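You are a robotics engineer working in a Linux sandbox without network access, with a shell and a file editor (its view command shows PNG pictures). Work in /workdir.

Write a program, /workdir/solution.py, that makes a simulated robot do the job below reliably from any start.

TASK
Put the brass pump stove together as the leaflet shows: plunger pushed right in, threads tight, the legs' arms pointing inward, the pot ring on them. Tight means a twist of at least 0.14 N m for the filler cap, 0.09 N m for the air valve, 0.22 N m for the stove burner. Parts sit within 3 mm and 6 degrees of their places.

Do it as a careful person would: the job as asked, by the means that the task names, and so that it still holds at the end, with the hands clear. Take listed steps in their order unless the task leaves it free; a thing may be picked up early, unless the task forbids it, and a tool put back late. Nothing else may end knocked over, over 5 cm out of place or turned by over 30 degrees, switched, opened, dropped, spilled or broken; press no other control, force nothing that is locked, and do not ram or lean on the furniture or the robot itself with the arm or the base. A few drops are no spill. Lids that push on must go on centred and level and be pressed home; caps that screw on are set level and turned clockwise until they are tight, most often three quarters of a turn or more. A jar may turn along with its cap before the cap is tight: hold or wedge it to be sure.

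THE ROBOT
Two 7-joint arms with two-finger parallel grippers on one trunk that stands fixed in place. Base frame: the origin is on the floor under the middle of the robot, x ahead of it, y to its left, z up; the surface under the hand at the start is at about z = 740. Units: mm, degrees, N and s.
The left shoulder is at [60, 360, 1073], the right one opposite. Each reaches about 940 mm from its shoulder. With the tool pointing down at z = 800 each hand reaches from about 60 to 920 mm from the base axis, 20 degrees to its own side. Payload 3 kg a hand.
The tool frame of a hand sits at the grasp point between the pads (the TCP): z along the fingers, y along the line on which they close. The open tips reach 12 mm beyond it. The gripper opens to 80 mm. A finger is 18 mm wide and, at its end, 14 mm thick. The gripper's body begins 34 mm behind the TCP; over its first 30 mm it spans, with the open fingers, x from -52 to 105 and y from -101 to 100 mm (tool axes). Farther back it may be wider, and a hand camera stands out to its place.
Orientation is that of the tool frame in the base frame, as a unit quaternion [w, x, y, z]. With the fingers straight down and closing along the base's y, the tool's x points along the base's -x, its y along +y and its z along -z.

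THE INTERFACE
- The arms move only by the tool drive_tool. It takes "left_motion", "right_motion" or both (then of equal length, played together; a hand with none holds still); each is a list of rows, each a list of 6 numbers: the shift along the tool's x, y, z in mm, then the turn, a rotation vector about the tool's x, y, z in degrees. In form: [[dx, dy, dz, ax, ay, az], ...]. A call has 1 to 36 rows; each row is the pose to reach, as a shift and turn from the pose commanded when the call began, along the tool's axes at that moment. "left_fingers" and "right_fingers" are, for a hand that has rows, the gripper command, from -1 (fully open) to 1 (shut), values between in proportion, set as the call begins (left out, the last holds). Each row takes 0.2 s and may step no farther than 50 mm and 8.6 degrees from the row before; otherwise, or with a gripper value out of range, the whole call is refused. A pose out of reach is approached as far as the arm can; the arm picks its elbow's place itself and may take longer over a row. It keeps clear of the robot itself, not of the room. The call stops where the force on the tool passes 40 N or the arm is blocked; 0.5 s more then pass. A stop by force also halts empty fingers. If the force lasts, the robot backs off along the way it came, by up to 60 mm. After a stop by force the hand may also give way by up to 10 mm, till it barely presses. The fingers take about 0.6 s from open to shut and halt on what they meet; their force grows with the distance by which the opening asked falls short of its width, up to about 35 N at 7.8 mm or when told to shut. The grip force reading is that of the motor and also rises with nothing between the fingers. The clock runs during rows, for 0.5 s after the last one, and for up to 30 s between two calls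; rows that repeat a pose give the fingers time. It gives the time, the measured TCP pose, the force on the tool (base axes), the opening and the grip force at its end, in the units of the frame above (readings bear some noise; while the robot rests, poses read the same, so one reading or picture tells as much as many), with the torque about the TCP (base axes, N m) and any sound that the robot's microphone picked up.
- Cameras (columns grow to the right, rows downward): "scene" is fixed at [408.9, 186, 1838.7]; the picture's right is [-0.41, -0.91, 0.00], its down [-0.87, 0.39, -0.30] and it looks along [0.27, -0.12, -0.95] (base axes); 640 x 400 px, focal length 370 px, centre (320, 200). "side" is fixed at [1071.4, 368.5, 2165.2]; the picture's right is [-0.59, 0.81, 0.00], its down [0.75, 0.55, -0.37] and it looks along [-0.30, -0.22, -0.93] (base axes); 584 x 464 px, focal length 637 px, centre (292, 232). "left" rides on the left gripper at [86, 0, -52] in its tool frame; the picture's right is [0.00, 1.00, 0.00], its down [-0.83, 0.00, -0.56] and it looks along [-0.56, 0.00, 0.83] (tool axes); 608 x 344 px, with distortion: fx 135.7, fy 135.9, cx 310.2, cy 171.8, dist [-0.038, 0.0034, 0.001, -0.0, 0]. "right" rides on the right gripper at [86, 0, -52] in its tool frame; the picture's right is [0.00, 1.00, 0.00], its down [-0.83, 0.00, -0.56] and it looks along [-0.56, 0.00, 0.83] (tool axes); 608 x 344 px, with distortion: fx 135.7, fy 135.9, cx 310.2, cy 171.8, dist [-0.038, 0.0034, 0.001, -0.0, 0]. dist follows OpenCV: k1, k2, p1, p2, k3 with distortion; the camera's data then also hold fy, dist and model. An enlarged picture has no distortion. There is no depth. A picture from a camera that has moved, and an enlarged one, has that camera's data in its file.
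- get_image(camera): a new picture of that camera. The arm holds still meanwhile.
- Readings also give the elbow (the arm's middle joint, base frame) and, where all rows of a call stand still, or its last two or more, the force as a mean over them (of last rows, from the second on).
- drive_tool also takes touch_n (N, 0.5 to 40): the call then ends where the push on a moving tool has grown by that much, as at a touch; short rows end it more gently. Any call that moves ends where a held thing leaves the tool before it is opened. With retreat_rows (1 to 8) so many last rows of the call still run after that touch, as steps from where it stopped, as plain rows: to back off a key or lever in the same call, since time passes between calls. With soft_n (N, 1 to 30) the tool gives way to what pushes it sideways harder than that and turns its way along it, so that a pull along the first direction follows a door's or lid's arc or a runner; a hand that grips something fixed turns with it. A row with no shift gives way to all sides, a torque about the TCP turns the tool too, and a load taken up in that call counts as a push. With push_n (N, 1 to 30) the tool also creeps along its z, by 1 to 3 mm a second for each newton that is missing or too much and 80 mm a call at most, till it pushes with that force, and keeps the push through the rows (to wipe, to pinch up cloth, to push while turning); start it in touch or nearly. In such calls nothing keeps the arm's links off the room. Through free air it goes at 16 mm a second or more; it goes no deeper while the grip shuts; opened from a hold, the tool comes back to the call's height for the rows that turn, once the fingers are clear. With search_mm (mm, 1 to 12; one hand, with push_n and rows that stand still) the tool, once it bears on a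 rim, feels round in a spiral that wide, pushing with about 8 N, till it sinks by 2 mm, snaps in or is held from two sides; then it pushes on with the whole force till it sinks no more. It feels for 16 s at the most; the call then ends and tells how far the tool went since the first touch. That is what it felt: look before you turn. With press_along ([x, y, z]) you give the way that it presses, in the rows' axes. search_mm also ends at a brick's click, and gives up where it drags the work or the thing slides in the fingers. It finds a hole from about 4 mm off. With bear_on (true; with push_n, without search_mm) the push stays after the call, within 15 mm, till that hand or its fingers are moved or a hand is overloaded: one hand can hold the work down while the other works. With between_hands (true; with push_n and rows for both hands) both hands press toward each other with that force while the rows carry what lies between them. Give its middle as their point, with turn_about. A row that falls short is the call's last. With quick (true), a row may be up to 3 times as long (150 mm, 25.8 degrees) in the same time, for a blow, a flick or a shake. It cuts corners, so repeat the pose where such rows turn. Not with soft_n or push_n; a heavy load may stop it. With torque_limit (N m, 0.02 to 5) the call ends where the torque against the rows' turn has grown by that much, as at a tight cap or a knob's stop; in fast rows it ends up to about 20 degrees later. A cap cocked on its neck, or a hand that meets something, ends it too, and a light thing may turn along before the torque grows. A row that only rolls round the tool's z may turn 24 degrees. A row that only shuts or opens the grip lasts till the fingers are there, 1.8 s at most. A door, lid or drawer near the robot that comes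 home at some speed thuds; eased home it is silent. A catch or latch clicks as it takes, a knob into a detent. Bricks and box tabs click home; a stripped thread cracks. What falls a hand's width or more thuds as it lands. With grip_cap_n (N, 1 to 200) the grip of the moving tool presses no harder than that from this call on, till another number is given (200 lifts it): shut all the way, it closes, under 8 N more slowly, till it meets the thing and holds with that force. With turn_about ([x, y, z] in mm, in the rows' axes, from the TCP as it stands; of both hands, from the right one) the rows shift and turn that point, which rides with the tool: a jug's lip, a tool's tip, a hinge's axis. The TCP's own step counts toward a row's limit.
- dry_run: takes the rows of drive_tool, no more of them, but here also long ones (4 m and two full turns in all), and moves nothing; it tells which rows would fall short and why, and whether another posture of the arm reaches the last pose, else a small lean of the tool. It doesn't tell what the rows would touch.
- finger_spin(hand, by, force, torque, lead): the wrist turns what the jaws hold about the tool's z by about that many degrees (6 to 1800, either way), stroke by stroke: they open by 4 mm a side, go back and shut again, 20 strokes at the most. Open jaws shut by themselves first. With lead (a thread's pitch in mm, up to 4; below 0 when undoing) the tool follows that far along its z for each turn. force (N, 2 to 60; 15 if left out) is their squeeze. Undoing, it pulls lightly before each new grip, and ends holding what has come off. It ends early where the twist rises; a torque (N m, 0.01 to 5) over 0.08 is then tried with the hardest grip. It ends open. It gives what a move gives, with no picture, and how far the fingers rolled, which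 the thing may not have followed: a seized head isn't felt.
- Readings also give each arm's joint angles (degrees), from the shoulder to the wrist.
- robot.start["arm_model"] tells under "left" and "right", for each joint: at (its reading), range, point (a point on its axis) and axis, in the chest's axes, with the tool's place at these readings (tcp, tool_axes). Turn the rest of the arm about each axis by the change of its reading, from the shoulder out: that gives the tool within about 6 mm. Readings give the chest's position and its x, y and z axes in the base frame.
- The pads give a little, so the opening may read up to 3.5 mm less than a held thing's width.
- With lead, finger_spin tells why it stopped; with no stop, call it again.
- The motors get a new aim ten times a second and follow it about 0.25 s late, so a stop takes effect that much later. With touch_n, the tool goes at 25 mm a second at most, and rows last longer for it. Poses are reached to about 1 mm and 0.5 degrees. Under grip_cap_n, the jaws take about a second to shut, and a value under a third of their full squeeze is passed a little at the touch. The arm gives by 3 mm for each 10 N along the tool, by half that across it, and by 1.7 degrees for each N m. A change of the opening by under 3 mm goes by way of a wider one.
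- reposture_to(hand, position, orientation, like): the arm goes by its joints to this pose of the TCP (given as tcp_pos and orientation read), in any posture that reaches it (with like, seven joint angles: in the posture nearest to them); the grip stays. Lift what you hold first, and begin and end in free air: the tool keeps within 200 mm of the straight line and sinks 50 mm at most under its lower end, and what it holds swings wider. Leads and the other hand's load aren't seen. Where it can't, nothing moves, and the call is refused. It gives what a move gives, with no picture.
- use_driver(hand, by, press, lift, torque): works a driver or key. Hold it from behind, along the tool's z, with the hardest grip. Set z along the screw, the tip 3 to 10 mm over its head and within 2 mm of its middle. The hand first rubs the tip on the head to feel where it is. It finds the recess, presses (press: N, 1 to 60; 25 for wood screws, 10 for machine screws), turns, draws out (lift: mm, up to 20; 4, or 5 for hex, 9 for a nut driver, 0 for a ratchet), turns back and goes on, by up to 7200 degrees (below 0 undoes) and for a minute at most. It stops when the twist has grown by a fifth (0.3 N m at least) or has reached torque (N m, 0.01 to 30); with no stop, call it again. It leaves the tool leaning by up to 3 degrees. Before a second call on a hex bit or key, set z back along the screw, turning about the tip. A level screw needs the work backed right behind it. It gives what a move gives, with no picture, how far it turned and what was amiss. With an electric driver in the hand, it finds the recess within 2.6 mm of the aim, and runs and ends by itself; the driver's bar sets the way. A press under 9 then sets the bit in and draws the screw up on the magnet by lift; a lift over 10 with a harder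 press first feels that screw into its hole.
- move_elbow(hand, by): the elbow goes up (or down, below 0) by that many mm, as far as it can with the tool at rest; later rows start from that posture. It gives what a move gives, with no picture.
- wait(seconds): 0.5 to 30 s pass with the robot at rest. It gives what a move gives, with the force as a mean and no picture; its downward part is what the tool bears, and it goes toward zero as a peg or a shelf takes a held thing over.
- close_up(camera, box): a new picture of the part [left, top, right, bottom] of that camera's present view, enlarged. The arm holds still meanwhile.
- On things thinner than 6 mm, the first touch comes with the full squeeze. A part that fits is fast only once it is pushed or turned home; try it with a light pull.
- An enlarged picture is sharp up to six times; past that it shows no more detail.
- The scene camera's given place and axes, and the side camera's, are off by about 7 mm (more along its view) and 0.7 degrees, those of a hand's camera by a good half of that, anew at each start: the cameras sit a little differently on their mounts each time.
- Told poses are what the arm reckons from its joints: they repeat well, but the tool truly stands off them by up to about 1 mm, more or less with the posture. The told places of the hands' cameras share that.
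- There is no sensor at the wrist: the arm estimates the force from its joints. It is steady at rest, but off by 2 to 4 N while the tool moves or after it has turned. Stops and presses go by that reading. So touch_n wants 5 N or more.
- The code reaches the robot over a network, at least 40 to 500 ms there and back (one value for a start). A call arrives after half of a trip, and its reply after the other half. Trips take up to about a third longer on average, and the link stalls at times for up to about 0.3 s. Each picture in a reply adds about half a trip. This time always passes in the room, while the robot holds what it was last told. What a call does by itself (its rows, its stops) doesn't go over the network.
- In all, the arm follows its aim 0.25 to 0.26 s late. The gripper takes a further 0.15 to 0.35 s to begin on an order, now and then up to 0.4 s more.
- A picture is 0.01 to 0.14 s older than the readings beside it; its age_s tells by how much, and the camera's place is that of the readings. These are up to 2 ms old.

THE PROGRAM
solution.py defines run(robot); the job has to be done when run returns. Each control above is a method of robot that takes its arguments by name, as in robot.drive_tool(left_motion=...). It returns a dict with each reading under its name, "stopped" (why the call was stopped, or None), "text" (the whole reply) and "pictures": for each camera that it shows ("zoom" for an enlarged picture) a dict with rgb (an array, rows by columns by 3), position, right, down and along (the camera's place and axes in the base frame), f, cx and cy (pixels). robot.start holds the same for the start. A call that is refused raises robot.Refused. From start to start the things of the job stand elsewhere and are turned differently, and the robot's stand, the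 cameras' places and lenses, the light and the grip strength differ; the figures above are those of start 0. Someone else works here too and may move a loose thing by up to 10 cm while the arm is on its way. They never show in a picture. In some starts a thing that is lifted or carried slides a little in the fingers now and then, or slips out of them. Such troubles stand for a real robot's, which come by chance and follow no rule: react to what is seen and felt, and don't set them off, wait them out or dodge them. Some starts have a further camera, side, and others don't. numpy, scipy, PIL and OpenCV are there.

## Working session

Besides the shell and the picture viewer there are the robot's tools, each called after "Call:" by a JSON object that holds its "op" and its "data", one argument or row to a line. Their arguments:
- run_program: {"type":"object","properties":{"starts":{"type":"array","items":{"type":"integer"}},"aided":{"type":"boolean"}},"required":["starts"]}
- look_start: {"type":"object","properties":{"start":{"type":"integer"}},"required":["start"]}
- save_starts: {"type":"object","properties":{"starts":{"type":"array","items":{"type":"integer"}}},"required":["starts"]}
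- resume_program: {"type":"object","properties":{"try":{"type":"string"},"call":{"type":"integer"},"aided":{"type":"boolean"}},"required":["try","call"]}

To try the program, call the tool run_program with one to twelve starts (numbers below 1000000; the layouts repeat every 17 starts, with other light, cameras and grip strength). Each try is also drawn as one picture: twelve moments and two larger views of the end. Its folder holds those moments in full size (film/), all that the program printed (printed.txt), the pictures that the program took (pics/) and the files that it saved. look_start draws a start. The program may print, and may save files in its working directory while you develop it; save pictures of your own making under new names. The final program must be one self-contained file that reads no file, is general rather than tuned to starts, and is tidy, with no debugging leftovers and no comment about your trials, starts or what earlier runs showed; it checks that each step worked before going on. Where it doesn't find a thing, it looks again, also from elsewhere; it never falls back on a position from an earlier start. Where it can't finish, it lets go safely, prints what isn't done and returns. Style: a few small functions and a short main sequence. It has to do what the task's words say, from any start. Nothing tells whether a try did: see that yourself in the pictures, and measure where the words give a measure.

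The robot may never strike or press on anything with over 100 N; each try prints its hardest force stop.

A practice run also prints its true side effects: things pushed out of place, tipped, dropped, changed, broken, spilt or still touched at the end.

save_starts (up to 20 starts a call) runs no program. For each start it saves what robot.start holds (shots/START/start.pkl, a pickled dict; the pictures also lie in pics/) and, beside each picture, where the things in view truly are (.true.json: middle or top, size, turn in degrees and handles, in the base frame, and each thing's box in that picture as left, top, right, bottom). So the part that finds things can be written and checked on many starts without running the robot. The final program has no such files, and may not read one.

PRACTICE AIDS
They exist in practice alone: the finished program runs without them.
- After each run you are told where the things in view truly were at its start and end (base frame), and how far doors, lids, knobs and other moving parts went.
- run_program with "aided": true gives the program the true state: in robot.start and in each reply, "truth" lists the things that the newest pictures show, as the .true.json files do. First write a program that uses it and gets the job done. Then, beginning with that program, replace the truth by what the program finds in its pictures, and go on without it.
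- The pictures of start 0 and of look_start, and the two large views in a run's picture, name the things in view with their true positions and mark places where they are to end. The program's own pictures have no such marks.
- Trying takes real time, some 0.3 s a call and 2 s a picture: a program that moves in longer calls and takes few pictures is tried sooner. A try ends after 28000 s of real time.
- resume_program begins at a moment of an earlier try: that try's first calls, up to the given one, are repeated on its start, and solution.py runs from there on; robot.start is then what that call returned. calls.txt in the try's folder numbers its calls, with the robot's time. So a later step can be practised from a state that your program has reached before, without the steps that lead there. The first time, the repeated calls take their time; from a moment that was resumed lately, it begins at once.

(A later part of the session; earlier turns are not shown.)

View /workdir/v/a.png

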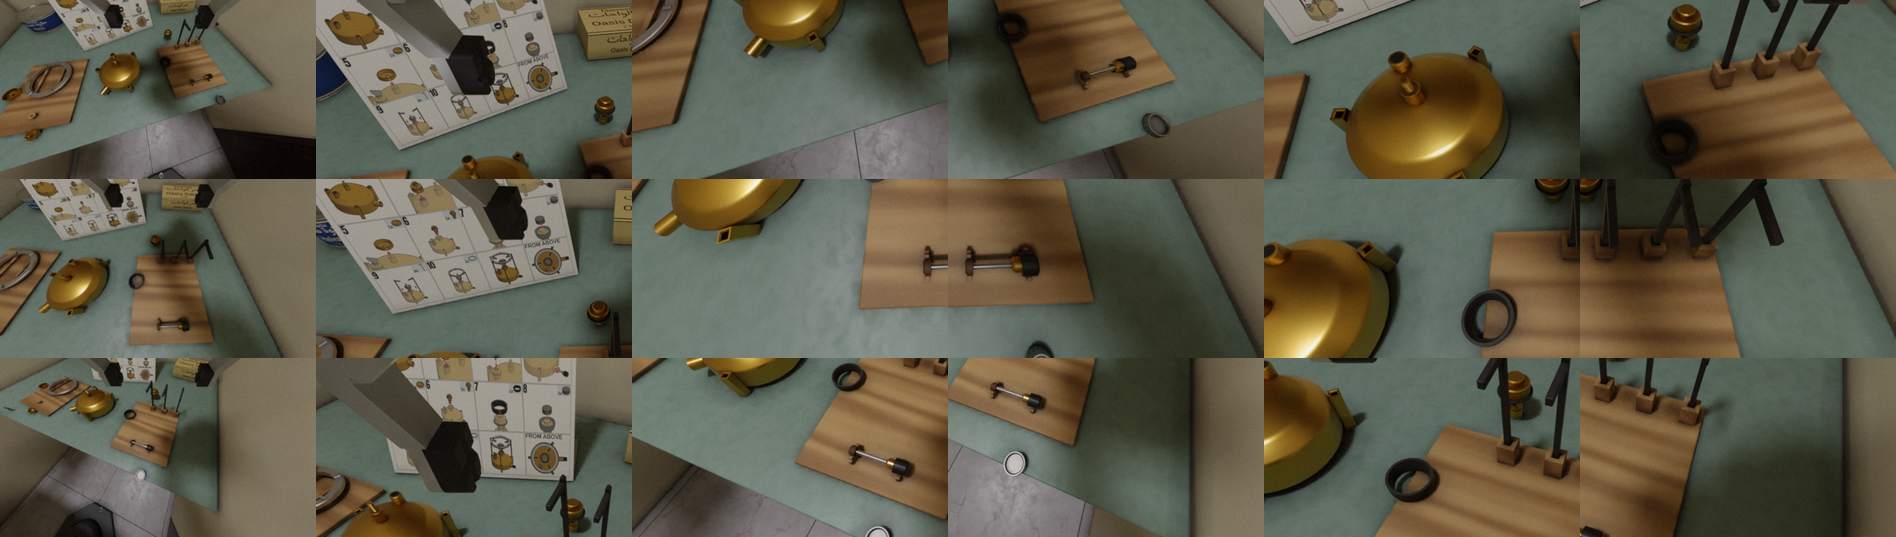

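```bash
cd /workdir && ls && for f in src/*.py; do echo "=== $f"; cat $f; done
```

```text
dev
lay.py
mont.py
pics
runs
shots
solution.py
src
start0
v
=== src/a_geom.py
"""Puts the brass pump stove together in the leaflet's order.

Things are found by fitting the outlines of their shapes to the edges in the pictures.
Poses are 4 x 4 matrices in the base frame; units are mm, degrees, N and N m.
"""
from dataclasses import dataclass
from itertools import combinations, product

import cv2
import numpy as np
from scipy import ndimage
from scipy.optimize import least_squares
from scipy.spatial import cKDTree
from scipy.spatial.transform import Rotation

# ---------------------------------------------------------------- geometry

EYE = np.eye(4)


def unit(v):
    return v / (np.linalg.norm(v, axis=-1, keepdims=True) + 1e-12)


def shift(x=0.0, y=0.0, z=0.0):
    pose = np.eye(4)
    pose[:3, 3] = x, y, z
    return pose


def turn(x=0.0, y=0.0, z=0.0):
    pose = np.eye(4)
    pose[:3, :3] = cv2.Rodrigues(np.radians([x, y, z]))[0]
    return pose


def inv(pose):
    return np.linalg.inv(pose)


def apply(pose, points):
    return np.asarray(points) @ pose[:3, :3].T + pose[:3, 3]


def as_row(pose):
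    return np.r_[pose[:3, 3], Rotation.from_matrix(pose[:3, :3]).as_rotvec(degrees=True)]


def as_pose(row):
    return shift(*row[:3]) @ turn(*row[3:])


def about(point, motion):
    return shift(*point) @ motion @ shift(*-np.asarray(point))


def angle(a, b):
    return np.degrees(np.arccos(np.clip(np.dot(a, b), -1, 1)))


def heading(v):
    return np.degrees(np.arctan2(v[1], v[0]))


def grid(*axes):
    return np.stack(np.meshgrid(*axes, indexing="ij"), -1)


=== src/b_shape.py
# ---------------------------------------------------------------- shapes


def polygon(sides):
    a = 2 * np.pi * (np.arange(sides) + 0.5) / sides
    return np.c_[np.cos(a), np.sin(a)] / np.cos(np.pi / sides)


ROUND, SQUARE = polygon(48), polygon(4)


class Solid:
    """A convex section, scaled along z by a closed profile of (scale, z) corners."""

    def __init__(self, profile, section=ROUND, at=EYE):
        self.profile, self.section, self.at = np.array(profile, float), np.array(section, float), at

    def contains(self, points):
        p = apply(inv(self.at), points)
        normals = (np.roll(self.section, -1, 0) - self.section) @ [[0, -1], [1, 0]]
        normals /= (normals * self.section).sum(1)[:, None]
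        r = np.hypot(p[:, 0], p[:, 1]) if len(normals) > 8 else (p[:, :2] @ normals.T).max(1)
        inside = np.zeros(len(p), bool)
        for (r0, z0), (r1, z1) in zip(self.profile, np.roll(self.profile, -1, 0)):
            if z0 != z1:
                inside ^= ((z0 > p[:, 2]) != (z1 > p[:, 2])) & (r < r0 + (p[:, 2] - z0) * (r1 - r0) / (z1 - z0))
        return inside

    def edges(self, spacing):
        """Short pieces of the mesh's edges: middle, vector and the normals of the faces on both sides."""
        v = apply(self.at, [[(*(r * s), z) for s in self.section] for r, z in self.profile])
        around, along = np.roll(v, -1, 1) - v, np.roll(v, -1, 0) - v
        face = unit(np.cross(around + np.roll(around, -1, 0), along))
        edges = np.concatenate([np.stack([v, around, face, np.roll(face, 1, 0)], 2),
                                np.stack([v, along, face, np.roll(face, 1, 1)], 2)]).reshape(-1, 4, 3)
        bend = np.linalg.norm(edges[:, 2] - edges[:, 3], axis=1)
        count = np.ceil(np.linalg.norm(edges[:, 1], axis=1) / spacing - 1e-6).astype(int) * (bend > 1e-4)
        pieces = np.repeat(edges, count, 0)
        pieces[:, 1] /= np.repeat(count, count)[:, None]
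        pieces[:, 0] += pieces[:, 1] * np.concatenate([np.arange(n) + 0.5 for n in count])[:, None]
        return pieces


def rod(radius, z0, z1, section=ROUND, at=EYE):
    return Solid([(0, z0), (radius, z0), (radius, z1), (0, z1)], section, at)


def box(x0, x1, y0, y1, z0, z1, at=EYE):
    return rod(1, z0, z1, SQUARE * [(x1 - x0) / 2, (y1 - y0) / 2], at @ shift((x0 + x1) / 2, (y0 + y1) / 2))


class Shape:
    """A union of solids that knows its outline from any viewpoint."""

    def __init__(self, *solids, spacing=1.5):
        self.pieces = np.concatenate([s.edges(spacing) for s in solids])
        points = self.pieces[:, 0]
        self.sharp = (self.pieces[:, 2] * self.pieces[:, 3]).sum(1) < 0.8
        self.cell = spacing / 3
        self.low, self.high = points.min(0) - 2 * self.cell, points.max(0) + 2 * self.cell
        cells = grid(*[np.arange(a, b, self.cell) for a, b in zip(self.low, self.high)])
        filled = np.any([s.contains(cells.reshape(-1, 3)) for s in solids], 0).reshape(cells.shape[:3])
        self.core = ndimage.binary_erosion(filled)
        skin = np.r_[points[self.sharp], cells[filled & ~self.core]]
        self.skin = skin[np.unique(np.round(skin / (2.5 * spacing)), axis=0, return_index=True)[1]]
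        self.middle = np.array([0, 0, (self.low[2] + self.high[2]) / 2])
        self.radius = np.linalg.norm(points - self.middle, axis=1).max()

    def hides(self, points, eye):
        """Which points the shape hides from the eye, all in its own frame."""
        rays = unit(eye - points) + 1e-9
        a, b = (self.low - points) / rays, (self.high - points) / rays
        enter, leave = np.maximum(np.minimum(a, b).max(1), self.cell), np.maximum(a, b).min(1)
        hidden = leave > enter
        steps = enter[hidden, None] + (leave - enter)[hidden, None] * np.linspace(0, 1, 28) ** 1.5
        cells = ((points - self.low)[hidden, None] + steps[..., None] * rays[hidden, None]) / self.cell + 0.5
        index = np.ravel_multi_index(cells.astype(int).T, self.core.shape, mode="clip")
        hidden[hidden] = self.core.ravel()[index].any(0)
        return hidden

    def outline(self, pose, eye, screens=()):
        """Middles, vectors and weights of the edges seen from the eye, past (shape, pose) screens."""
        own_eye = apply(inv(pose), eye)
        faces = (np.einsum("nkj,nj->nk", self.pieces[:, 2:], own_eye - self.pieces[:, 0]) > 0).sum(1)
        seen = np.flatnonzero((faces == 1) | (self.sharp & (faces == 2)))
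        for shape, at in [(self, pose), *screens]:
            seen = seen[~shape.hides(apply(inv(at) @ pose, self.pieces[seen, 0]), apply(inv(at), eye))]
        points, vectors = apply(pose, self.pieces[seen, 0]), self.pieces[seen, 1] @ pose[:3, :3].T
        length = np.sqrt(np.abs((vectors ** 2).sum(1) - (vectors * unit(points - eye)).sum(1) ** 2))
        return points, vectors, length / faces[seen]


=== src/d_vision.py
# ---------------------------------------------------------------- pictures


def sample(image, pixels):
    """Bilinear values of an image at an array of (column, row) pairs with two leading axes."""
    return cv2.remap(image, pixels.astype(np.float32), None, cv2.INTER_LINEAR)


class Shot:
    """A picture with its camera's pose, its edges and the (shape, pose) screens in front of it."""

    def __init__(self, picture, pose, screens=()):
        self.rgb, self.pose, self.screens = picture["rgb"], pose, list(screens)
        self.focal, self.centre = picture["f"], np.array([picture["cx"], picture["cy"]]) - 0.5
        self.size = np.array(self.rgb.shape[1::-1])
        r, g, b = cv2.split(np.log(self.rgb.astype(np.float32) + 30))
        channels = cv2.merge([cv2.GaussianBlur(c, (0, 0), blur) for c, blur in
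                              (((r + 2 * g + b) / 4, 0.9), (2 * (r - g), 1.3), ((r + g) / 2 - b, 1.3))])
        gx, gy = cv2.Scharr(channels, -1, 1, 0) / 32, cv2.Scharr(channels, -1, 0, 1) / 32
        slope = cv2.merge([(gx * gx - gy * gy).sum(2), 2 * (gx * gy).sum(2)])
        noise = max(np.median(np.linalg.norm(slope, axis=2)), 0.003 ** 2)
        self.slope = slope / np.float32(9 * noise)
        self.fields = {}

    @property
    def eye(self):
        return self.pose[:3, 3]

    def project(self, points):
        p = (points - self.eye) @ self.pose[:3, :3]
        return p[..., :2] / np.maximum(p[..., 2:], 1) * self.focal + self.centre

    def scale(self, point):
        """Pixels to a millimetre at the point."""
        return self.focal / max((point - self.eye) @ self.pose[:3, 2], 1)

    def frames(self, pixels, margin=4):
        return ((pixels > margin) & (pixels < self.size - margin)).all(-1)

    def field(self, blur):
        """Thin edges as vectors at twice their normal's angle, spread over about `blur` pixels."""
        blur = 1.4 ** max(round(np.log(blur) / np.log(1.4)), 0)
        if not self.fields:
            power, twice = cv2.cartToPolar(*cv2.split(self.slope))
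            normal = cv2.merge([np.cos(twice / 2), np.sin(twice / 2)])
            here = grid(*map(np.arange, power.shape))[..., ::-1]
            crest = (power >= sample(power, here + normal)) & (power >= sample(power, here - normal))
            self.fields[0] = self.slope * (crest / (power + 1))[..., None]
        if blur not in self.fields:
            field = cv2.GaussianBlur(self.fields[0], (0, 0), blur) * np.float32(2.5 * blur)
            self.fields[blur] = field / np.maximum(np.linalg.norm(field, axis=2, keepdims=True), 1)
        return self.fields[blur]

    def trace(self, shape, pose, screens=()):
        """The shape's outline in this picture: points, pixels, normals, doubled normals and weights."""
        points, vectors, weights = shape.outline(pose, self.eye, [*self.screens, *screens])
        pixels = self.project(points)
        normals = unit(self.project(points + 0.1 * vectors) - pixels) @ [[0, 1], [-1, 0]]
        doubled = np.c_[normals[:, 0] ** 2 - normals[:, 1] ** 2, 2 * normals.prod(1)]
        inside = self.frames(pixels)
        return [a[inside] for a in (points, pixels, normals, doubled, weights)]

    def nearest_edges(self, pixels, normals, doubled, slack):
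        """How far along each normal the best edge lies, and how well it matches (0 to 1)."""
        offsets = np.arange(-int(2.5 * slack) - 2, int(2.5 * slack) + 3)
        slope = sample(self.slope, pixels[:, None] + offsets[:, None] * normals[:, None])
        power, aligned = np.linalg.norm(slope, axis=2) + 1e-9, np.einsum("nkj,nj->nk", slope, doubled).clip(0)
        quality = (aligned / power) ** 4 * power / (power + 1)
        height = np.sqrt(aligned)
        rise, fall = height[:, 1:-1] - height[:, :-2], height[:, 1:-1] - height[:, 2:]
        crest = (rise > 0) & (fall >= 0)
        distance = offsets[1:-1] + crest * 0.5 * (rise - fall) / np.maximum(rise + fall, 1e-9)
        match = crest * quality[:, 1:-1] * np.exp(-0.5 * (distance / slack) ** 2)
        best = np.arange(len(pixels)), match.argmax(1)
        return distance[best], match[best]


@dataclass
class Fit:
    pose: np.ndarray
    share: float
    length: float


FREE, FLAT, SLIDE = (10, 10, 10, 10, 10, 10), (10, 10, 0.3, 0, 0, 10), (10, 10, 10, 0, 0, 0)


def refine(shape, pose, shots, freedom=FREE, slacks=(2, 1.4, 1, 0.7, 0.5, 0.4, 0.4), screens=()):
    """Draws the outline onto the pictures' edges. The fit tells which share of its length lies on edges."""
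    freedom = np.array(freedom, float)
    for slack in slacks:
        middle = apply(pose, shape.middle)
        matrix, pull, matched, length = np.eye(6), np.zeros(6), 0.0, 1e-6
        for shot in shots:
            points, pixels, normals, doubled, weights = shot.trace(shape, pose, screens)
            if len(points) < 5:
                continue
            width = max(slack * shot.scale(middle), 0.9)
            distance, match = shot.nearest_edges(pixels, normals, doubled, width)
            by_shift = np.einsum("nkj,nj->nk", shot.project(points[:, None] + 0.1 * np.eye(3)) - pixels[:, None],
                                 normals) * 10
            jacobian = np.c_[by_shift, np.radians(np.cross(points - middle, by_shift))] * freedom / width
            matrix += jacobian.T @ (jacobian * (weights * match)[:, None])
            pull += jacobian.T @ (weights * match * distance / width)
            matched, length = matched + weights @ match, length + weights.sum()
        pose = about(middle, as_pose(freedom * np.linalg.solve(matrix + 30 * np.eye(6), pull))) @ pose
    return Fit(pose, matched / length, length)


def sweep(shape, pose, shots, reach, step, screens=(), axes=EYE[:2, :3]):
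    """The best fit among the shifts of a pose along the axes, by up to `reach` each way."""
    span = np.arange(-int(reach / step), int(reach / step) + 1) * step
    shifts = grid(*[span] * len(axes)).reshape(-1, len(axes)) @ axes
    middle, score, length = apply(pose, shape.middle), np.zeros(len(shifts)), 1e-6
    for shot in shots:
        points, _, _, doubled, weights = shot.trace(shape, pose, screens)
        if len(points) < 5:
            continue
        few = np.searchsorted(weights.cumsum(), (np.arange(90) + 0.5) / 90 * weights.sum())
        p = (((points[few] - shot.eye) @ shot.pose[:3, :3]).astype(np.float32)
             + (shifts @ shot.pose[:3, :3]).astype(np.float32)[:, None])
        values = sample(shot.field(0.7 * step * shot.scale(middle)),
                        p[..., :2] * (shot.focal / np.maximum(p[..., 2:], 1)) + shot.centre.astype(np.float32))
        score += values.reshape(len(shifts), -1) @ doubled[few].ravel().astype(np.float32) * weights.sum() / 90
        length += weights.sum()
    return Fit(shift(*shifts[score.argmax()]) @ pose, score.max() / length, length)
```

```bash
cd /workdir && for f in dev/lib0.py dev/e4.py dev/models.py dev/fitpad.py dev/ba.py lay.py mont.py; do echo "=== $f"; cat $f; done
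```

```text
=== dev/lib0.py
import numpy as np, pickle, time, cv2
from scipy.spatial.transform import Rotation as Rot
def unit(v): v=np.asarray(v,float); return v/np.linalg.norm(v)
def pose(p=(0,0,0),R=np.eye(3)):
    T=np.eye(4);T[:3,:3]=R;T[:3,3]=p;return T
def rv(v): return Rot.from_rotvec(v,degrees=True).as_matrix()
DOWN=np.diag([-1.,1,-1])
CAM=pose([86.7,0,-52.5],np.array([[0,1,0],[-.827,0,-.5622],[-.5622,0,.827]]).T)
class B:
    def __init__(s,robot):
        s.r=robot;s.s=dict(robot.start);s.log=[];s.t0=time.time()
    def call(s,name,**k):
        r=getattr(s.r,name)(**k)
        s.s.update({a:b for a,b in r.items()})
        return r
    def T(s,h):
        q=s.s[h+'_orientation'];return pose(s.s[h+'_tcp_pos'],Rot.from_quat([*q[1:],q[0]]).as_matrix())
    def move(s,h,T,step=40,f=None,**k):
        for it in range(5):
            D=np.linalg.inv(s.T(h))@T
            v=np.r_[D[:3,3],Rot.from_matrix(D[:3,:3]).as_rotvec(degrees=True)]
            n=int(max(np.linalg.norm(v[:3])/step,np.linalg.norm(v[3:])/8))+1
            rows=[(v*(i+1)/n).tolist() for i in range(min(n,36))]
            if f is not None:k[h+'_fingers']=f
            r=s.call('drive_tool',**{h+'_motion':rows},**k)
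            if n<=36 or r['stopped']:break
        D=np.linalg.inv(s.T(h))@T
        if r['stopped'] or np.linalg.norm(D[:3,3])>2: print('move',h,T[:3,3].round(),r['stopped'],D[:3,3].round(1))
        return r
    def grip(s,h,w,**k):
        return s.call('drive_tool',**{h+'_motion':[[0]*6],h+'_fingers':1-w/40},**k)
    def zoom(s,cam,box,tag=''):
        r=s.r.close_up(camera=cam,box=[int(b) for b in box]);p=dict(r['pictures']['zoom'])
        p.update(tag=tag,cam=cam,box=box,state={k:v for k,v in s.s.items() if k not in('pictures','text','truth')},truth=r.get('truth'))
        s.log.append(p);return p
    def look(s,h,P,size,tag=''):
        C=s.T(h)@CAM;q=np.linalg.inv(C)@[*P,1];x=q[:2]/q[2];r2=x@x
        u=x*(1-.038*r2+.0034*r2*r2)*135.8+[310.2,171.8]
        hh=max(135.8*size/2/np.linalg.norm(q[:3]),28.7);w=hh*608/344
        hh=min(hh,170);w=hh*608/344;u=np.clip(u,[w,hh],[608-w,344-hh])
        return s.zoom(h,[u[0]-w,u[1]-hh,u[0]+w,u[1]+hh],tag)
    def view(s,P,az,el,d):
        "tool pose whose camera looks at P from distance d; az = heading of view"
        R=rv([0,0,az])@rv([0,el-55.8,0])@DOWN
        c=np.array(P)-d*(R@CAM[:3,2]);return pose(c-R@CAM[:3,3],R)
    def save(s): pickle.dump(s.log,open('log.pkl','wb'));print('real',time.time()-s.t0)
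    def truth(s,n): return [t for t in s.r.start['truth'] if t['name']==n][0]
=== dev/e4.py
def run(robot):
    b=B(robot)
    for h,s in(('left',1),('right',-1)):
        o='right' if s>0 else 'left'
        b.move(o,pose([400,-s*340,1080],DOWN))
        for k,(x,y,az) in enumerate([(560,60,15),(715,230,0),(570,370,-20)]):
            T=pose([x,s*y,1130],rv([0,0,az*s])@DOWN);T[:3,3]-=T[:3,:3]@CAM[:3,3]
            b.move(h,T)
            if k==1:
                pass
                p=b.zoom(h,[220,185,400,287],'fing');R=np.array([p['right'],p['down'],p['along']]).T
                #-T[:3,3]).round(1).tolist() for v in(a[:3,3],c[:3,3],d[:3,3],p['position']-R@CAM[:3,:3].T@[86.4,0,-52.5])])
            b.zoom(h,[100,15,520,252],'wide');b.look(h,[1050,50,800],450,'cal')
            for X in (640,840):
                for Y in [(-60,260),(60,400),(130,430)][k]:
                    b.look(h,[X,s*Y,750],310 if X<700 else 240,'tile')
    b.save()
=== dev/models.py
# parametrised models for measuring
import sys;sys.path.insert(0,'/workdir/dev');sys.path.insert(0,'/workdir')
import pickle
from mont import mont
for f in('a_geom','b_shape','d_vision'):exec(open(f'/workdir/src/{f}.py').read())
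M={}
def model(sp=1.5,**d):
    def w(f):M[f.__name__]=(f,d,sp);return f
    return w
@model(R=15,g=8.7,h=13,r=7,H=22,ti=2.9,tc=4.4,bi=9.5,bc=11.5)
def cap(R,g,h,r,H,ti,tc,bi,bc):return [Solid([(0,9),(bi,9),(bi,bc-bi),(bc,0),(R,0),(R,h),(r,h),(r,H),(tc,H),(ti,H-tc+ti),(ti,13),(0,13)])]
@model(sp=1,r=2.6,R=6,a=8,b=12,c=18,H=28,w=14,w0=5.5,t=1.6)
def valve(r,R,a,b,c,H,w,w0,t):return [Solid([(0,0),(r,0),(r,a),(R,a),(R,b),(0,b)],polygon(24)),rod(1,-t,t,np.array([(w0,b),(w,c),(w,H),(-w,H),(-w,c),(-w0,b)])-[0,20],shift(z=20)@turn(x=90))]
@model(R=24,rb=21,c=3,H=12,ri=21,f=3,h=4.2)
def dish(R,rb,c,H,ri,f,h):return [Solid([(h,0),(rb,0),(R,c),(R,H),(ri,H),(ri,f),(h,f)])]
@model(R=27.5,rb=25.2,c=8,H=18,ri=24.5,rib=20.8)
def ring(R,rb,c,H,ri,rib):return [Solid([(rib,0),(rb,0),(R,c),(R,H),(ri,H)])]
@model(R=16,h=13.7,H=17,m=16.2)
def spreader(R,h,H,m):return [Solid([(0,8),(12.3,8),(12.3,1.5),(13.8,0),(R,0),(R,h),(9,m),(0,H)])]
@model(n=9,nh=15,r=7.2,rh=24,t=3,tr=14.7,P=24,p0=43.5,p1=46.5,D=20,d1=59,dc=17.5,d2=61,B=11.8,b1=66.5,bc=10.3,H=68)
def burner(n,nh,r,rh,t,tr,P,p0,p1,D,d1,dc,d2,B,b1,bc,H):
    return [Solid([(0,13),(3.6,13),(3.6,1.6),(5.2,0),(n,0),(n,nh),(0,nh)],polygon(6)),rod(r,nh-2,rh,polygon(24)),Solid([(0,p0),(P,p0),(P,p1),(D,p1),(D,d1),(dc,d2),(B,d2),(B,b1),(bc,H),(0,H)]),
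     *[rod(t,28,p0+2,polygon(12),turn(z=a)@shift(tr)) for a in(0,90,180,270)]]
@model(c=7.4,cl=11,r=2.7,b0=57.5,b=7.6,k0=70,K=11,k1=88,kc=8.5,H=91,cc=5.5,c0=2.5,bc=5,b1=60.5)
def plunger(c,cl,r,b0,b,k0,K,k1,kc,H,cc,c0,bc,b1):return [Solid([(0,0),(cc,0),(c,c0),(c,cl),(r,cl),(r,b0),(bc,b0),(b,b1),(b,k0),(K,k0),(K,k1),(kc,H),(0,H)],polygon(24))]
@model(sp=2,w=3.5,a0=157,a1=166,L=50.5,t0=169,H=173,tw=2,aw=3.5)
def leg(w,a0,a1,L,t0,H,tw,aw):return [Solid([(0,0),(2,0),(w,2),(w,t0),(tw,H),(0,H)],SQUARE),box(-L,0,-aw,aw,a0,a1)]
@model(sp=3,R=77.5,r=62.5,h=10,H=13,w=3,n0=64,n1=78)
def pot(R,r,h,H,w,n0,n1):return [Solid([(r,0),(R,0),(R,h),(r,h)],polygon(96)),*[box(n0,n1,-w,w,8,H,turn(z=a)) for a in range(0,360,60)]]
@model(sp=3,R=80,z0=6,z1=53,r2=62,z2=69,z3=79,z4=81.5,rr=9,rh=100,sr=3.4,sh=116,nr=9,nh=86,nR=56,ni=6.5,S=89,so=7,sc=5.5,si=4,sz=56,tr=11,tz=32,tl=109,ti=8,tc=10,na=-120)
def tank(R,z0,z1,r2,z2,z3,z4,rr,rh,sr,sh,nr,nh,nR,ni,S,so,sc,si,sz,tr,tz,tl,ti,tc,na):
    return [Solid([(0,z0),(R-3,z0),(R-.9,z0+.9),(R,z0+3),(R,z1-1.5),(R-1.2,z1+1.1),(r2,z2),(30,z3),(0,z4)],polygon(96)),Solid([(0,75),(rr,75),(rr,rh),(sr,rh),(sr,sh),(0,sh)],polygon(24)),
     Solid([(0,60),(nr,60),(nr,nh),(ni,nh),(ni,nh-.1),(0,nh-.1)],polygon(24),turn(z=na)@shift(nR)),
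     Solid([(0,70),(tr,70),(tr,tl),(tc,tl),(ti,tl-tc+ti),(ti,75),(0,75)],polygon(24),shift(z=tz)@turn(y=90)),
     *[Solid([(0,0),(so,0),(so,sz),(sc,sz),(si,sz-sc+si),(si,16),(0,16)],SQUARE,turn(z=a)@shift(S)) for a in(60,180,300)]]
def make(n,**k):f,d,sp=M[n];return Shape(*f(**{**d,**k}),spacing=sp)
def draw(shot,items,s=1,flip=True):
    im=cv2.resize((255*(shot.rgb/255)**.7).astype('u1'),None,fx=s,fy=s,interpolation=cv2.INTER_CUBIC)
    for sh,T in items:
        pts,px,n,d,w=shot.trace(sh,T)
        if len(px)==0:continue
        _,m=shot.nearest_edges(px,n,d,max(.9,.4*shot.scale(apply(T,sh.middle))))
        for u,q in zip(px,m):
            x,y=np.round((u+.5)*s-.5).astype(int);im[y,x]=(0,255,0) if q>.4 else (255,0,255)
    return im[::-1,::-1].copy() if flip else im
=== dev/fitpad.py
from fitm import *
MOUNT=shift(86.4,0,-52.5)@turn(y=-34.2)@turn(z=90)
print(MOUNT)
cams=[]
for s in(15,12,16):
    for h in('left','right'):
        P=[p for p in D[s] if p['tag']=='fing' and p['cam']==h]
        cams.append([(Shot(p,MOUNT@as_pose(p['x'])),w,p['state'][h+'_grip_width']) for p,w in zip(P,(10,45,80))])
print([[w for _,_,w in c] for c in cams])
T0=[c[0][0].pose.copy() for c in cams]
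def lines(g,w):
    a,a2,z0,z1,y1,y1b,y2,y2b=g;t=np.linspace(.1,.9,20)[:,None];P=[];V=[]
    for s in(1,-1):
        for A,B in[((a2,2,12),(a2,8,12)),((a2,y1,12),(a,y1b,z0)),((a,y2,z0),(-a,y2b,z1)),((-a,2,z1),(-a,7,z1)),((a,2,z0),(a,8,z0))]:
            A=(np.array(A)+[0,w/2,0])*[1,s,1];B=(np.array(B)+[0,w/2,0])*[1,s,1];P.append(A+t*(B-A));V.append(unit(B-A)+0*t)
    return np.concatenate(P),np.concatenate(V)
x=np.r_[8,8,-3.3,-3.9,9.5,9.5,8,8,np.zeros(36)]
for sl in(1.5,1.5,1,.7,.5,.3,.2,.2):
    def setp(x):
        for k,c in enumerate(cams):
            for s,_,_ in c:s.pose=T0[k]@as_pose(x[8+6*k:14+6*k])
    setp(x);obs=[]
    for c in cams:
        for s,w,_ in c:
            P,V=lines(x[:8],w);px=s.project(P);n=unit(s.project(P+.1*V)-px)@[[0,1],[-1,0]];dd=np.c_[n[:,0]**2-n[:,1]**2,2*n.prod(1)]
            d,m=s.nearest_edges(px,n,dd,sl*s.scale(np.zeros(3)));obs.append((s,w,px+n*d[:,None],n,np.sqrt(m)*s.frames(px)))
    def res(x):
        setp(x);return np.concatenate([((s.project(lines(x[:8],w)[0])-q)*n).sum(1)*m for s,w,q,n,m in obs]+[x[8:]/np.tile([.7,.7,.7,.07,.07,.07],6)])
    r=least_squares(res,x,loss='soft_l1');x=r.x
print(x[:8],np.median(abs(r.fun)));print(x[8:].reshape(-1,6));print(r.fun[:-36].reshape(6,3,10,20).mean(-1).mean(0))
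@model(sp=1.5,a=8.3,y0=1.5,y1=9.45,z0=-4,z1=11.35,y2=14,b=8.3,i0=8.1,o0=16.5,i1=17,o1=27,zb=-25)
def finger(a,y0,y1,z0,z1,y2,b,i0,o0,i1,o1,zb):
    return [box(-a,a,y0,y1,z0,z1),box(-a,a,y1,y2,z0,z1),rod(1,-b,b,np.array([(i1,zb),(o1,zb),(o0,z0),(i0,z0)])-[17,-14],shift(0,17,-14)@turn(z=90)@turn(x=90))]
f,d,sp=M['finger'];K=['y0','y2','o0','i1','o1','y1','z0','z1','i0']
for sl in(1.5,1.5,1,1,.7,.5,.3,.3):
    sh=make('finger');Jp=np.stack([(np.concatenate([s.edges(sp) for s in f(**{**d,k:d[k]-1e-7})])[:,0]-sh.pieces[:,0])/-1e-7 for k in K],1);tree=cKDTree(sh.pieces[:,0]);A=[];b=[]
    for k,c in enumerate(cams):
        if k==2:continue
        for s,w,_ in c:
            for T in(shift(y=w/2),turn(z=180)@shift(y=w/2)):
                pts,px,nn,dd,ww=s.trace(sh,T);dist,m=s.nearest_edges(px,nn,dd,sl*s.scale(np.zeros(3)))
                bs=np.einsum("nkj,nj->nk",s.project(pts[:,None]+.1*np.eye(3))-px[:,None],nn)*10;i=tree.query(apply(inv(T),pts))[1];W=np.sqrt(ww*m)
                A.append(np.einsum('nkj,nj->nk',Jp[i],bs@T[:3,:3])*W[:,None]);b.append(dist*W)
    A=np.concatenate(A);b=np.concatenate(b)
    if sl>.6:A[:,5:]=0
    for k,v in zip(K,np.linalg.solve(A.T@A+np.eye(len(K)),A.T@b)):d[k]+=v
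print({k:round(float(v),2) for k,v in d.items()})
both=Shape(*[Solid(s.profile,s.section,T@s.at) for s in f(**d) for T in(shift(y=40),turn(z=180)@shift(y=40))])
ims=[]
for k,c in enumerate(cams):
    s=c[2][0];ref=s.pose.copy();s.pose=T0[k].copy();s.pose[:3,3]=MOUNT[:3,3];t=time.time()
    F=sweep(both,EYE,[s],12,1.2,axes=np.eye(3));G=refine(both,F.pose,[s],SLIDE,(1,.6,.4,.3,.2,.2,.2))
    print(F.share,G.share,MOUNT[:3,3]-G.pose[:3,3],ref[:3,3],T0[k][:3,3],time.time()-t);ims.append(draw(s,[(both,G.pose)],1.5,False))
mont(ims[1:3],'/workdir/v/a.png',2)
=== dev/ba.py
import sys;sys.path.insert(0,'/workdir/dev');sys.path.insert(0,'/workdir')
from lib0 import *
from scipy.optimize import least_squares
def camT(p):
    R=np.array([p['right'],p['down'],p['along']]).T;return pose(p['position'],Rot.from_matrix(R).as_matrix())
def toolT(st,h):
    q=st[h+'_orientation'];return pose(st[h+'_tcp_pos'],Rot.from_quat([*q[1:],q[0]]).as_matrix())
AM=pickle.load(open('/workdir/shots/11/start.pkl','rb'))['arm_model']
def fk(h,q):
    m=AM[h];T=np.eye(4)
    for a,p,ax,qi in zip(m['at'],m['point'],m['axis'],q):
        R=rv(unit(ax)*(qi-a));T=T@pose(p-R@p,R)
    return pose([0,0,1073])@T@pose(m['tcp'],np.array(m['tool_axes']).T)
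def tracks(L):
    sift=cv2.SIFT_create(contrastThreshold=.02);F=[]
    for p in L:
        g=cv2.cvtColor(p['rgb'],cv2.COLOR_RGB2GRAY);k,d=sift.detectAndCompute(g,None)
        u=np.array([x.pt for x in k]).reshape(-1,2)+.25;r=np.c_[(u-[p['cx'],p['cy']])/p['f'],np.ones(len(u))];F.append((r,d))
    par={}
    def find(a):
        while par.setdefault(a,a)!=a:a=par[a]
        return a
    for i in range(len(L)):
        for j in range(i):
            Ti,Tj=camT(L[i]),camT(L[j]);b=Ti[:3,3]-Tj[:3,3]
            if np.linalg.norm(b)<30 or len(F[i][0])<5 or len(F[j][0])<5:continue
            for m,n in cv2.BFMatcher().knnMatch(F[i][1],F[j][1],k=2):
                if m.distance>.7*n.distance:continue
                a=unit(Ti[:3,:3]@F[i][0][m.queryIdx]);c=unit(Tj[:3,:3]@F[j][0][m.trainIdx])
                if abs(unit(np.cross(b,a))@c)<.04:par[find((i,m.queryIdx))]=find((j,m.trainIdx))
    G={}
    for a in list(par):G.setdefault(find(a),[]).append(a)
    G=[g for g in G.values() if len(g)>=3 and len({i for i,_ in g})==len(g)]
    return np.array([(t,i,*F[i][0][k]) for t,g in enumerate(G) for i,k in g])
def six(x): return pose(x[:3],rv(x[3:]))
def poses(L,x,mode):
    out=[]
    for k,p in enumerate(L):
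        h=p['cam'];o=0 if h=='left' else 1;T=p['T0']
        if mode==1:T=six(p['J']@x[12+o*7:19+o*7])@T
        if mode==2:T=T@six(x[12+k*6:18+k*6])
        out.append(T@six(x[o*6:o*6+6]))
    return np.array(out)
def solve(L,mode,O=None,x0=None):
    for p in L:
        p['T0']=camT(p);h=p['cam'];q=np.array(p['state'][h+'_joint angles']);A=np.linalg.inv(fk(h,q))
        D=[fk(h,q+.01*e)@A for e in np.eye(7)];p['J']=np.array([np.r_[d[:3,3],Rot.from_matrix(d[:3,:3]).as_rotvec(degrees=True)] for d in D]).T*100
    if O is None:O=tracks(L)
    f=np.array([p['f'] for p in L])
    x=np.zeros(12+[0,14,6*len(L)][mode]);sig=np.r_[[5,5,5,.5,.5,.5]*2,[[],[.06]*14,[.5,.5,.5,.08,.08,.08]*len(L)][mode]]
    if x0 is not None:x[:12]=x0[:12]
    def res(x):
        t=np.unique(O[:,0],return_inverse=True)[1];i=O[:,1].astype(int)
        T=poses(L,x,mode)[i];d=np.einsum('nij,nj->ni',T[:,:3,:3],O[:,2:]);d/=np.linalg.norm(d,axis=1)[:,None]
        M=(np.eye(3)-d[:,:,None]*d[:,None])*(f[i]**2)[:,None,None];A=np.zeros((t.max()+1,3,3));b=np.zeros((t.max()+1,3))
        np.add.at(A,t,M);np.add.at(b,t,np.einsum('nij,nj->ni',M,T[:,:3,3]));X=np.linalg.solve(A,b[...,None])[...,0]
        c=np.einsum('nji,nj->ni',T[:,:3,:3],X[t]-T[:,:3,3]);return (c[:,:2]/c[:,2:]-O[:,2:4])*f[i][:,None]
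    for th in ((10,3,1.5) if x0 is None else (3,)):
        e=np.abs(res(x)).max(1);O=O[~np.isin(O[:,0],O[e>th,0])]
        r=least_squares(lambda x:np.r_[res(x).ravel()/.3,x/sig],x,loss='soft_l1',max_nfev=15);x=r.x
    print(mode,len(O),'med',np.median(np.abs(res(x))).round(3),x[:26].round(2),'sd',np.sqrt(np.diag(np.linalg.inv(r.jac.T@r.jac)))[:12].round(2))
    return x,O
if __name__=='__main__':
    np.set_printoptions(suppress=True,linewidth=200)
    L=[p for p in pickle.load(open(sys.argv[1]+'/log.pkl','rb')) if p['tag']!='fing' and p['cam'] in('left','right')]
    X=np.array([np.linalg.inv(toolT(p['state'],p['cam']))@camT(p) for p in L]);print(X.mean(0).round(4),X.std(0)[:3,3])
    print('fk err',np.array([fk(p['cam'],p['state'][p['cam']+'_joint angles'])[:3,3]-p['state'][p['cam']+'_tcp_pos'] for p in L])[::8].round(1))
    x,O=solve(L,0);x1,_=solve(L,1,O,x)
    for p,T,T0 in zip(L,poses(L,x1,1),poses(L,x1,0)):p['T']=T
    print(np.array([(a@np.linalg.inv(CAM)-b@np.linalg.inv(CAM))[:3,3] for a,b in zip(poses(L,x1,1),poses(L,x1,0))])[::4].round(2))
    pickle.dump(L,open(sys.argv[1]+'/cal.pkl','wb'))
=== lay.py
import json,glob,pickle,numpy as np
T={}
for s in range(17):
    d={}
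    for f in glob.glob(f'shots/{s}/pics/*.true.json'):
        j=json.load(open(f))
        for t in (j if isinstance(j,list) else j['things']):
            d[(t['name'],tuple(t['centre']))]=t
    T[s]=list(d.values())
names=sorted({t['name'] for s in T for t in T[s]})
if __name__=='__main__':
  for n in names:
    print(n, {tuple(t['size']) for s in T for t in T[s] if t['name']==n})
    print(' | '.join(f"{s}:"+';'.join('%d,%d,%d y%d'%(*t['centre'],t['yaw'])+(' T%d'%t['tilt'] if t['tilt'] else '') for t in T[s] if t['name']==n) for s in T))
  for s in range(17):
    p=pickle.load(open(f'shots/{s}/start.pkl','rb'))
    print(s,p['chest position'],p['left_tcp_pos'],p['right_tcp_pos'],p['arm_model']['left']['point'][0],[(k,v['position'].round().tolist(),v['f'],v['rgb'].shape[:2]) for k,v in p['pictures'].items() if k!='right'])
=== mont.py
import sys
from PIL import Image, ImageDraw
def mont(files,out,cols=2,scale=1.0,label=True):
    ims=[Image.open(f).convert('RGB') if isinstance(f,str) else Image.fromarray(f) for f in files]
    ims=[i.resize((int(i.width*scale),int(i.height*scale)),Image.LANCZOS) for i in ims]
    w=max(i.width for i in ims);h=max(i.height for i in ims)
    rows=(len(ims)+cols-1)//cols
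    M=Image.new('RGB',(w*cols,h*rows))
    for k,i in enumerate(ims):
        M.paste(i,((k%cols)*w,(k//cols)*h))
        if label and isinstance(files[k],str): ImageDraw.Draw(M).text(((k%cols)*w+2,(k//cols)*h+2),files[k][-34:],fill=(255,255,0))
    M.save(out)
if __name__=='__main__':
    mont(sys.argv[4:],sys.argv[1],int(sys.argv[2]),float(sys.argv[3]))
```

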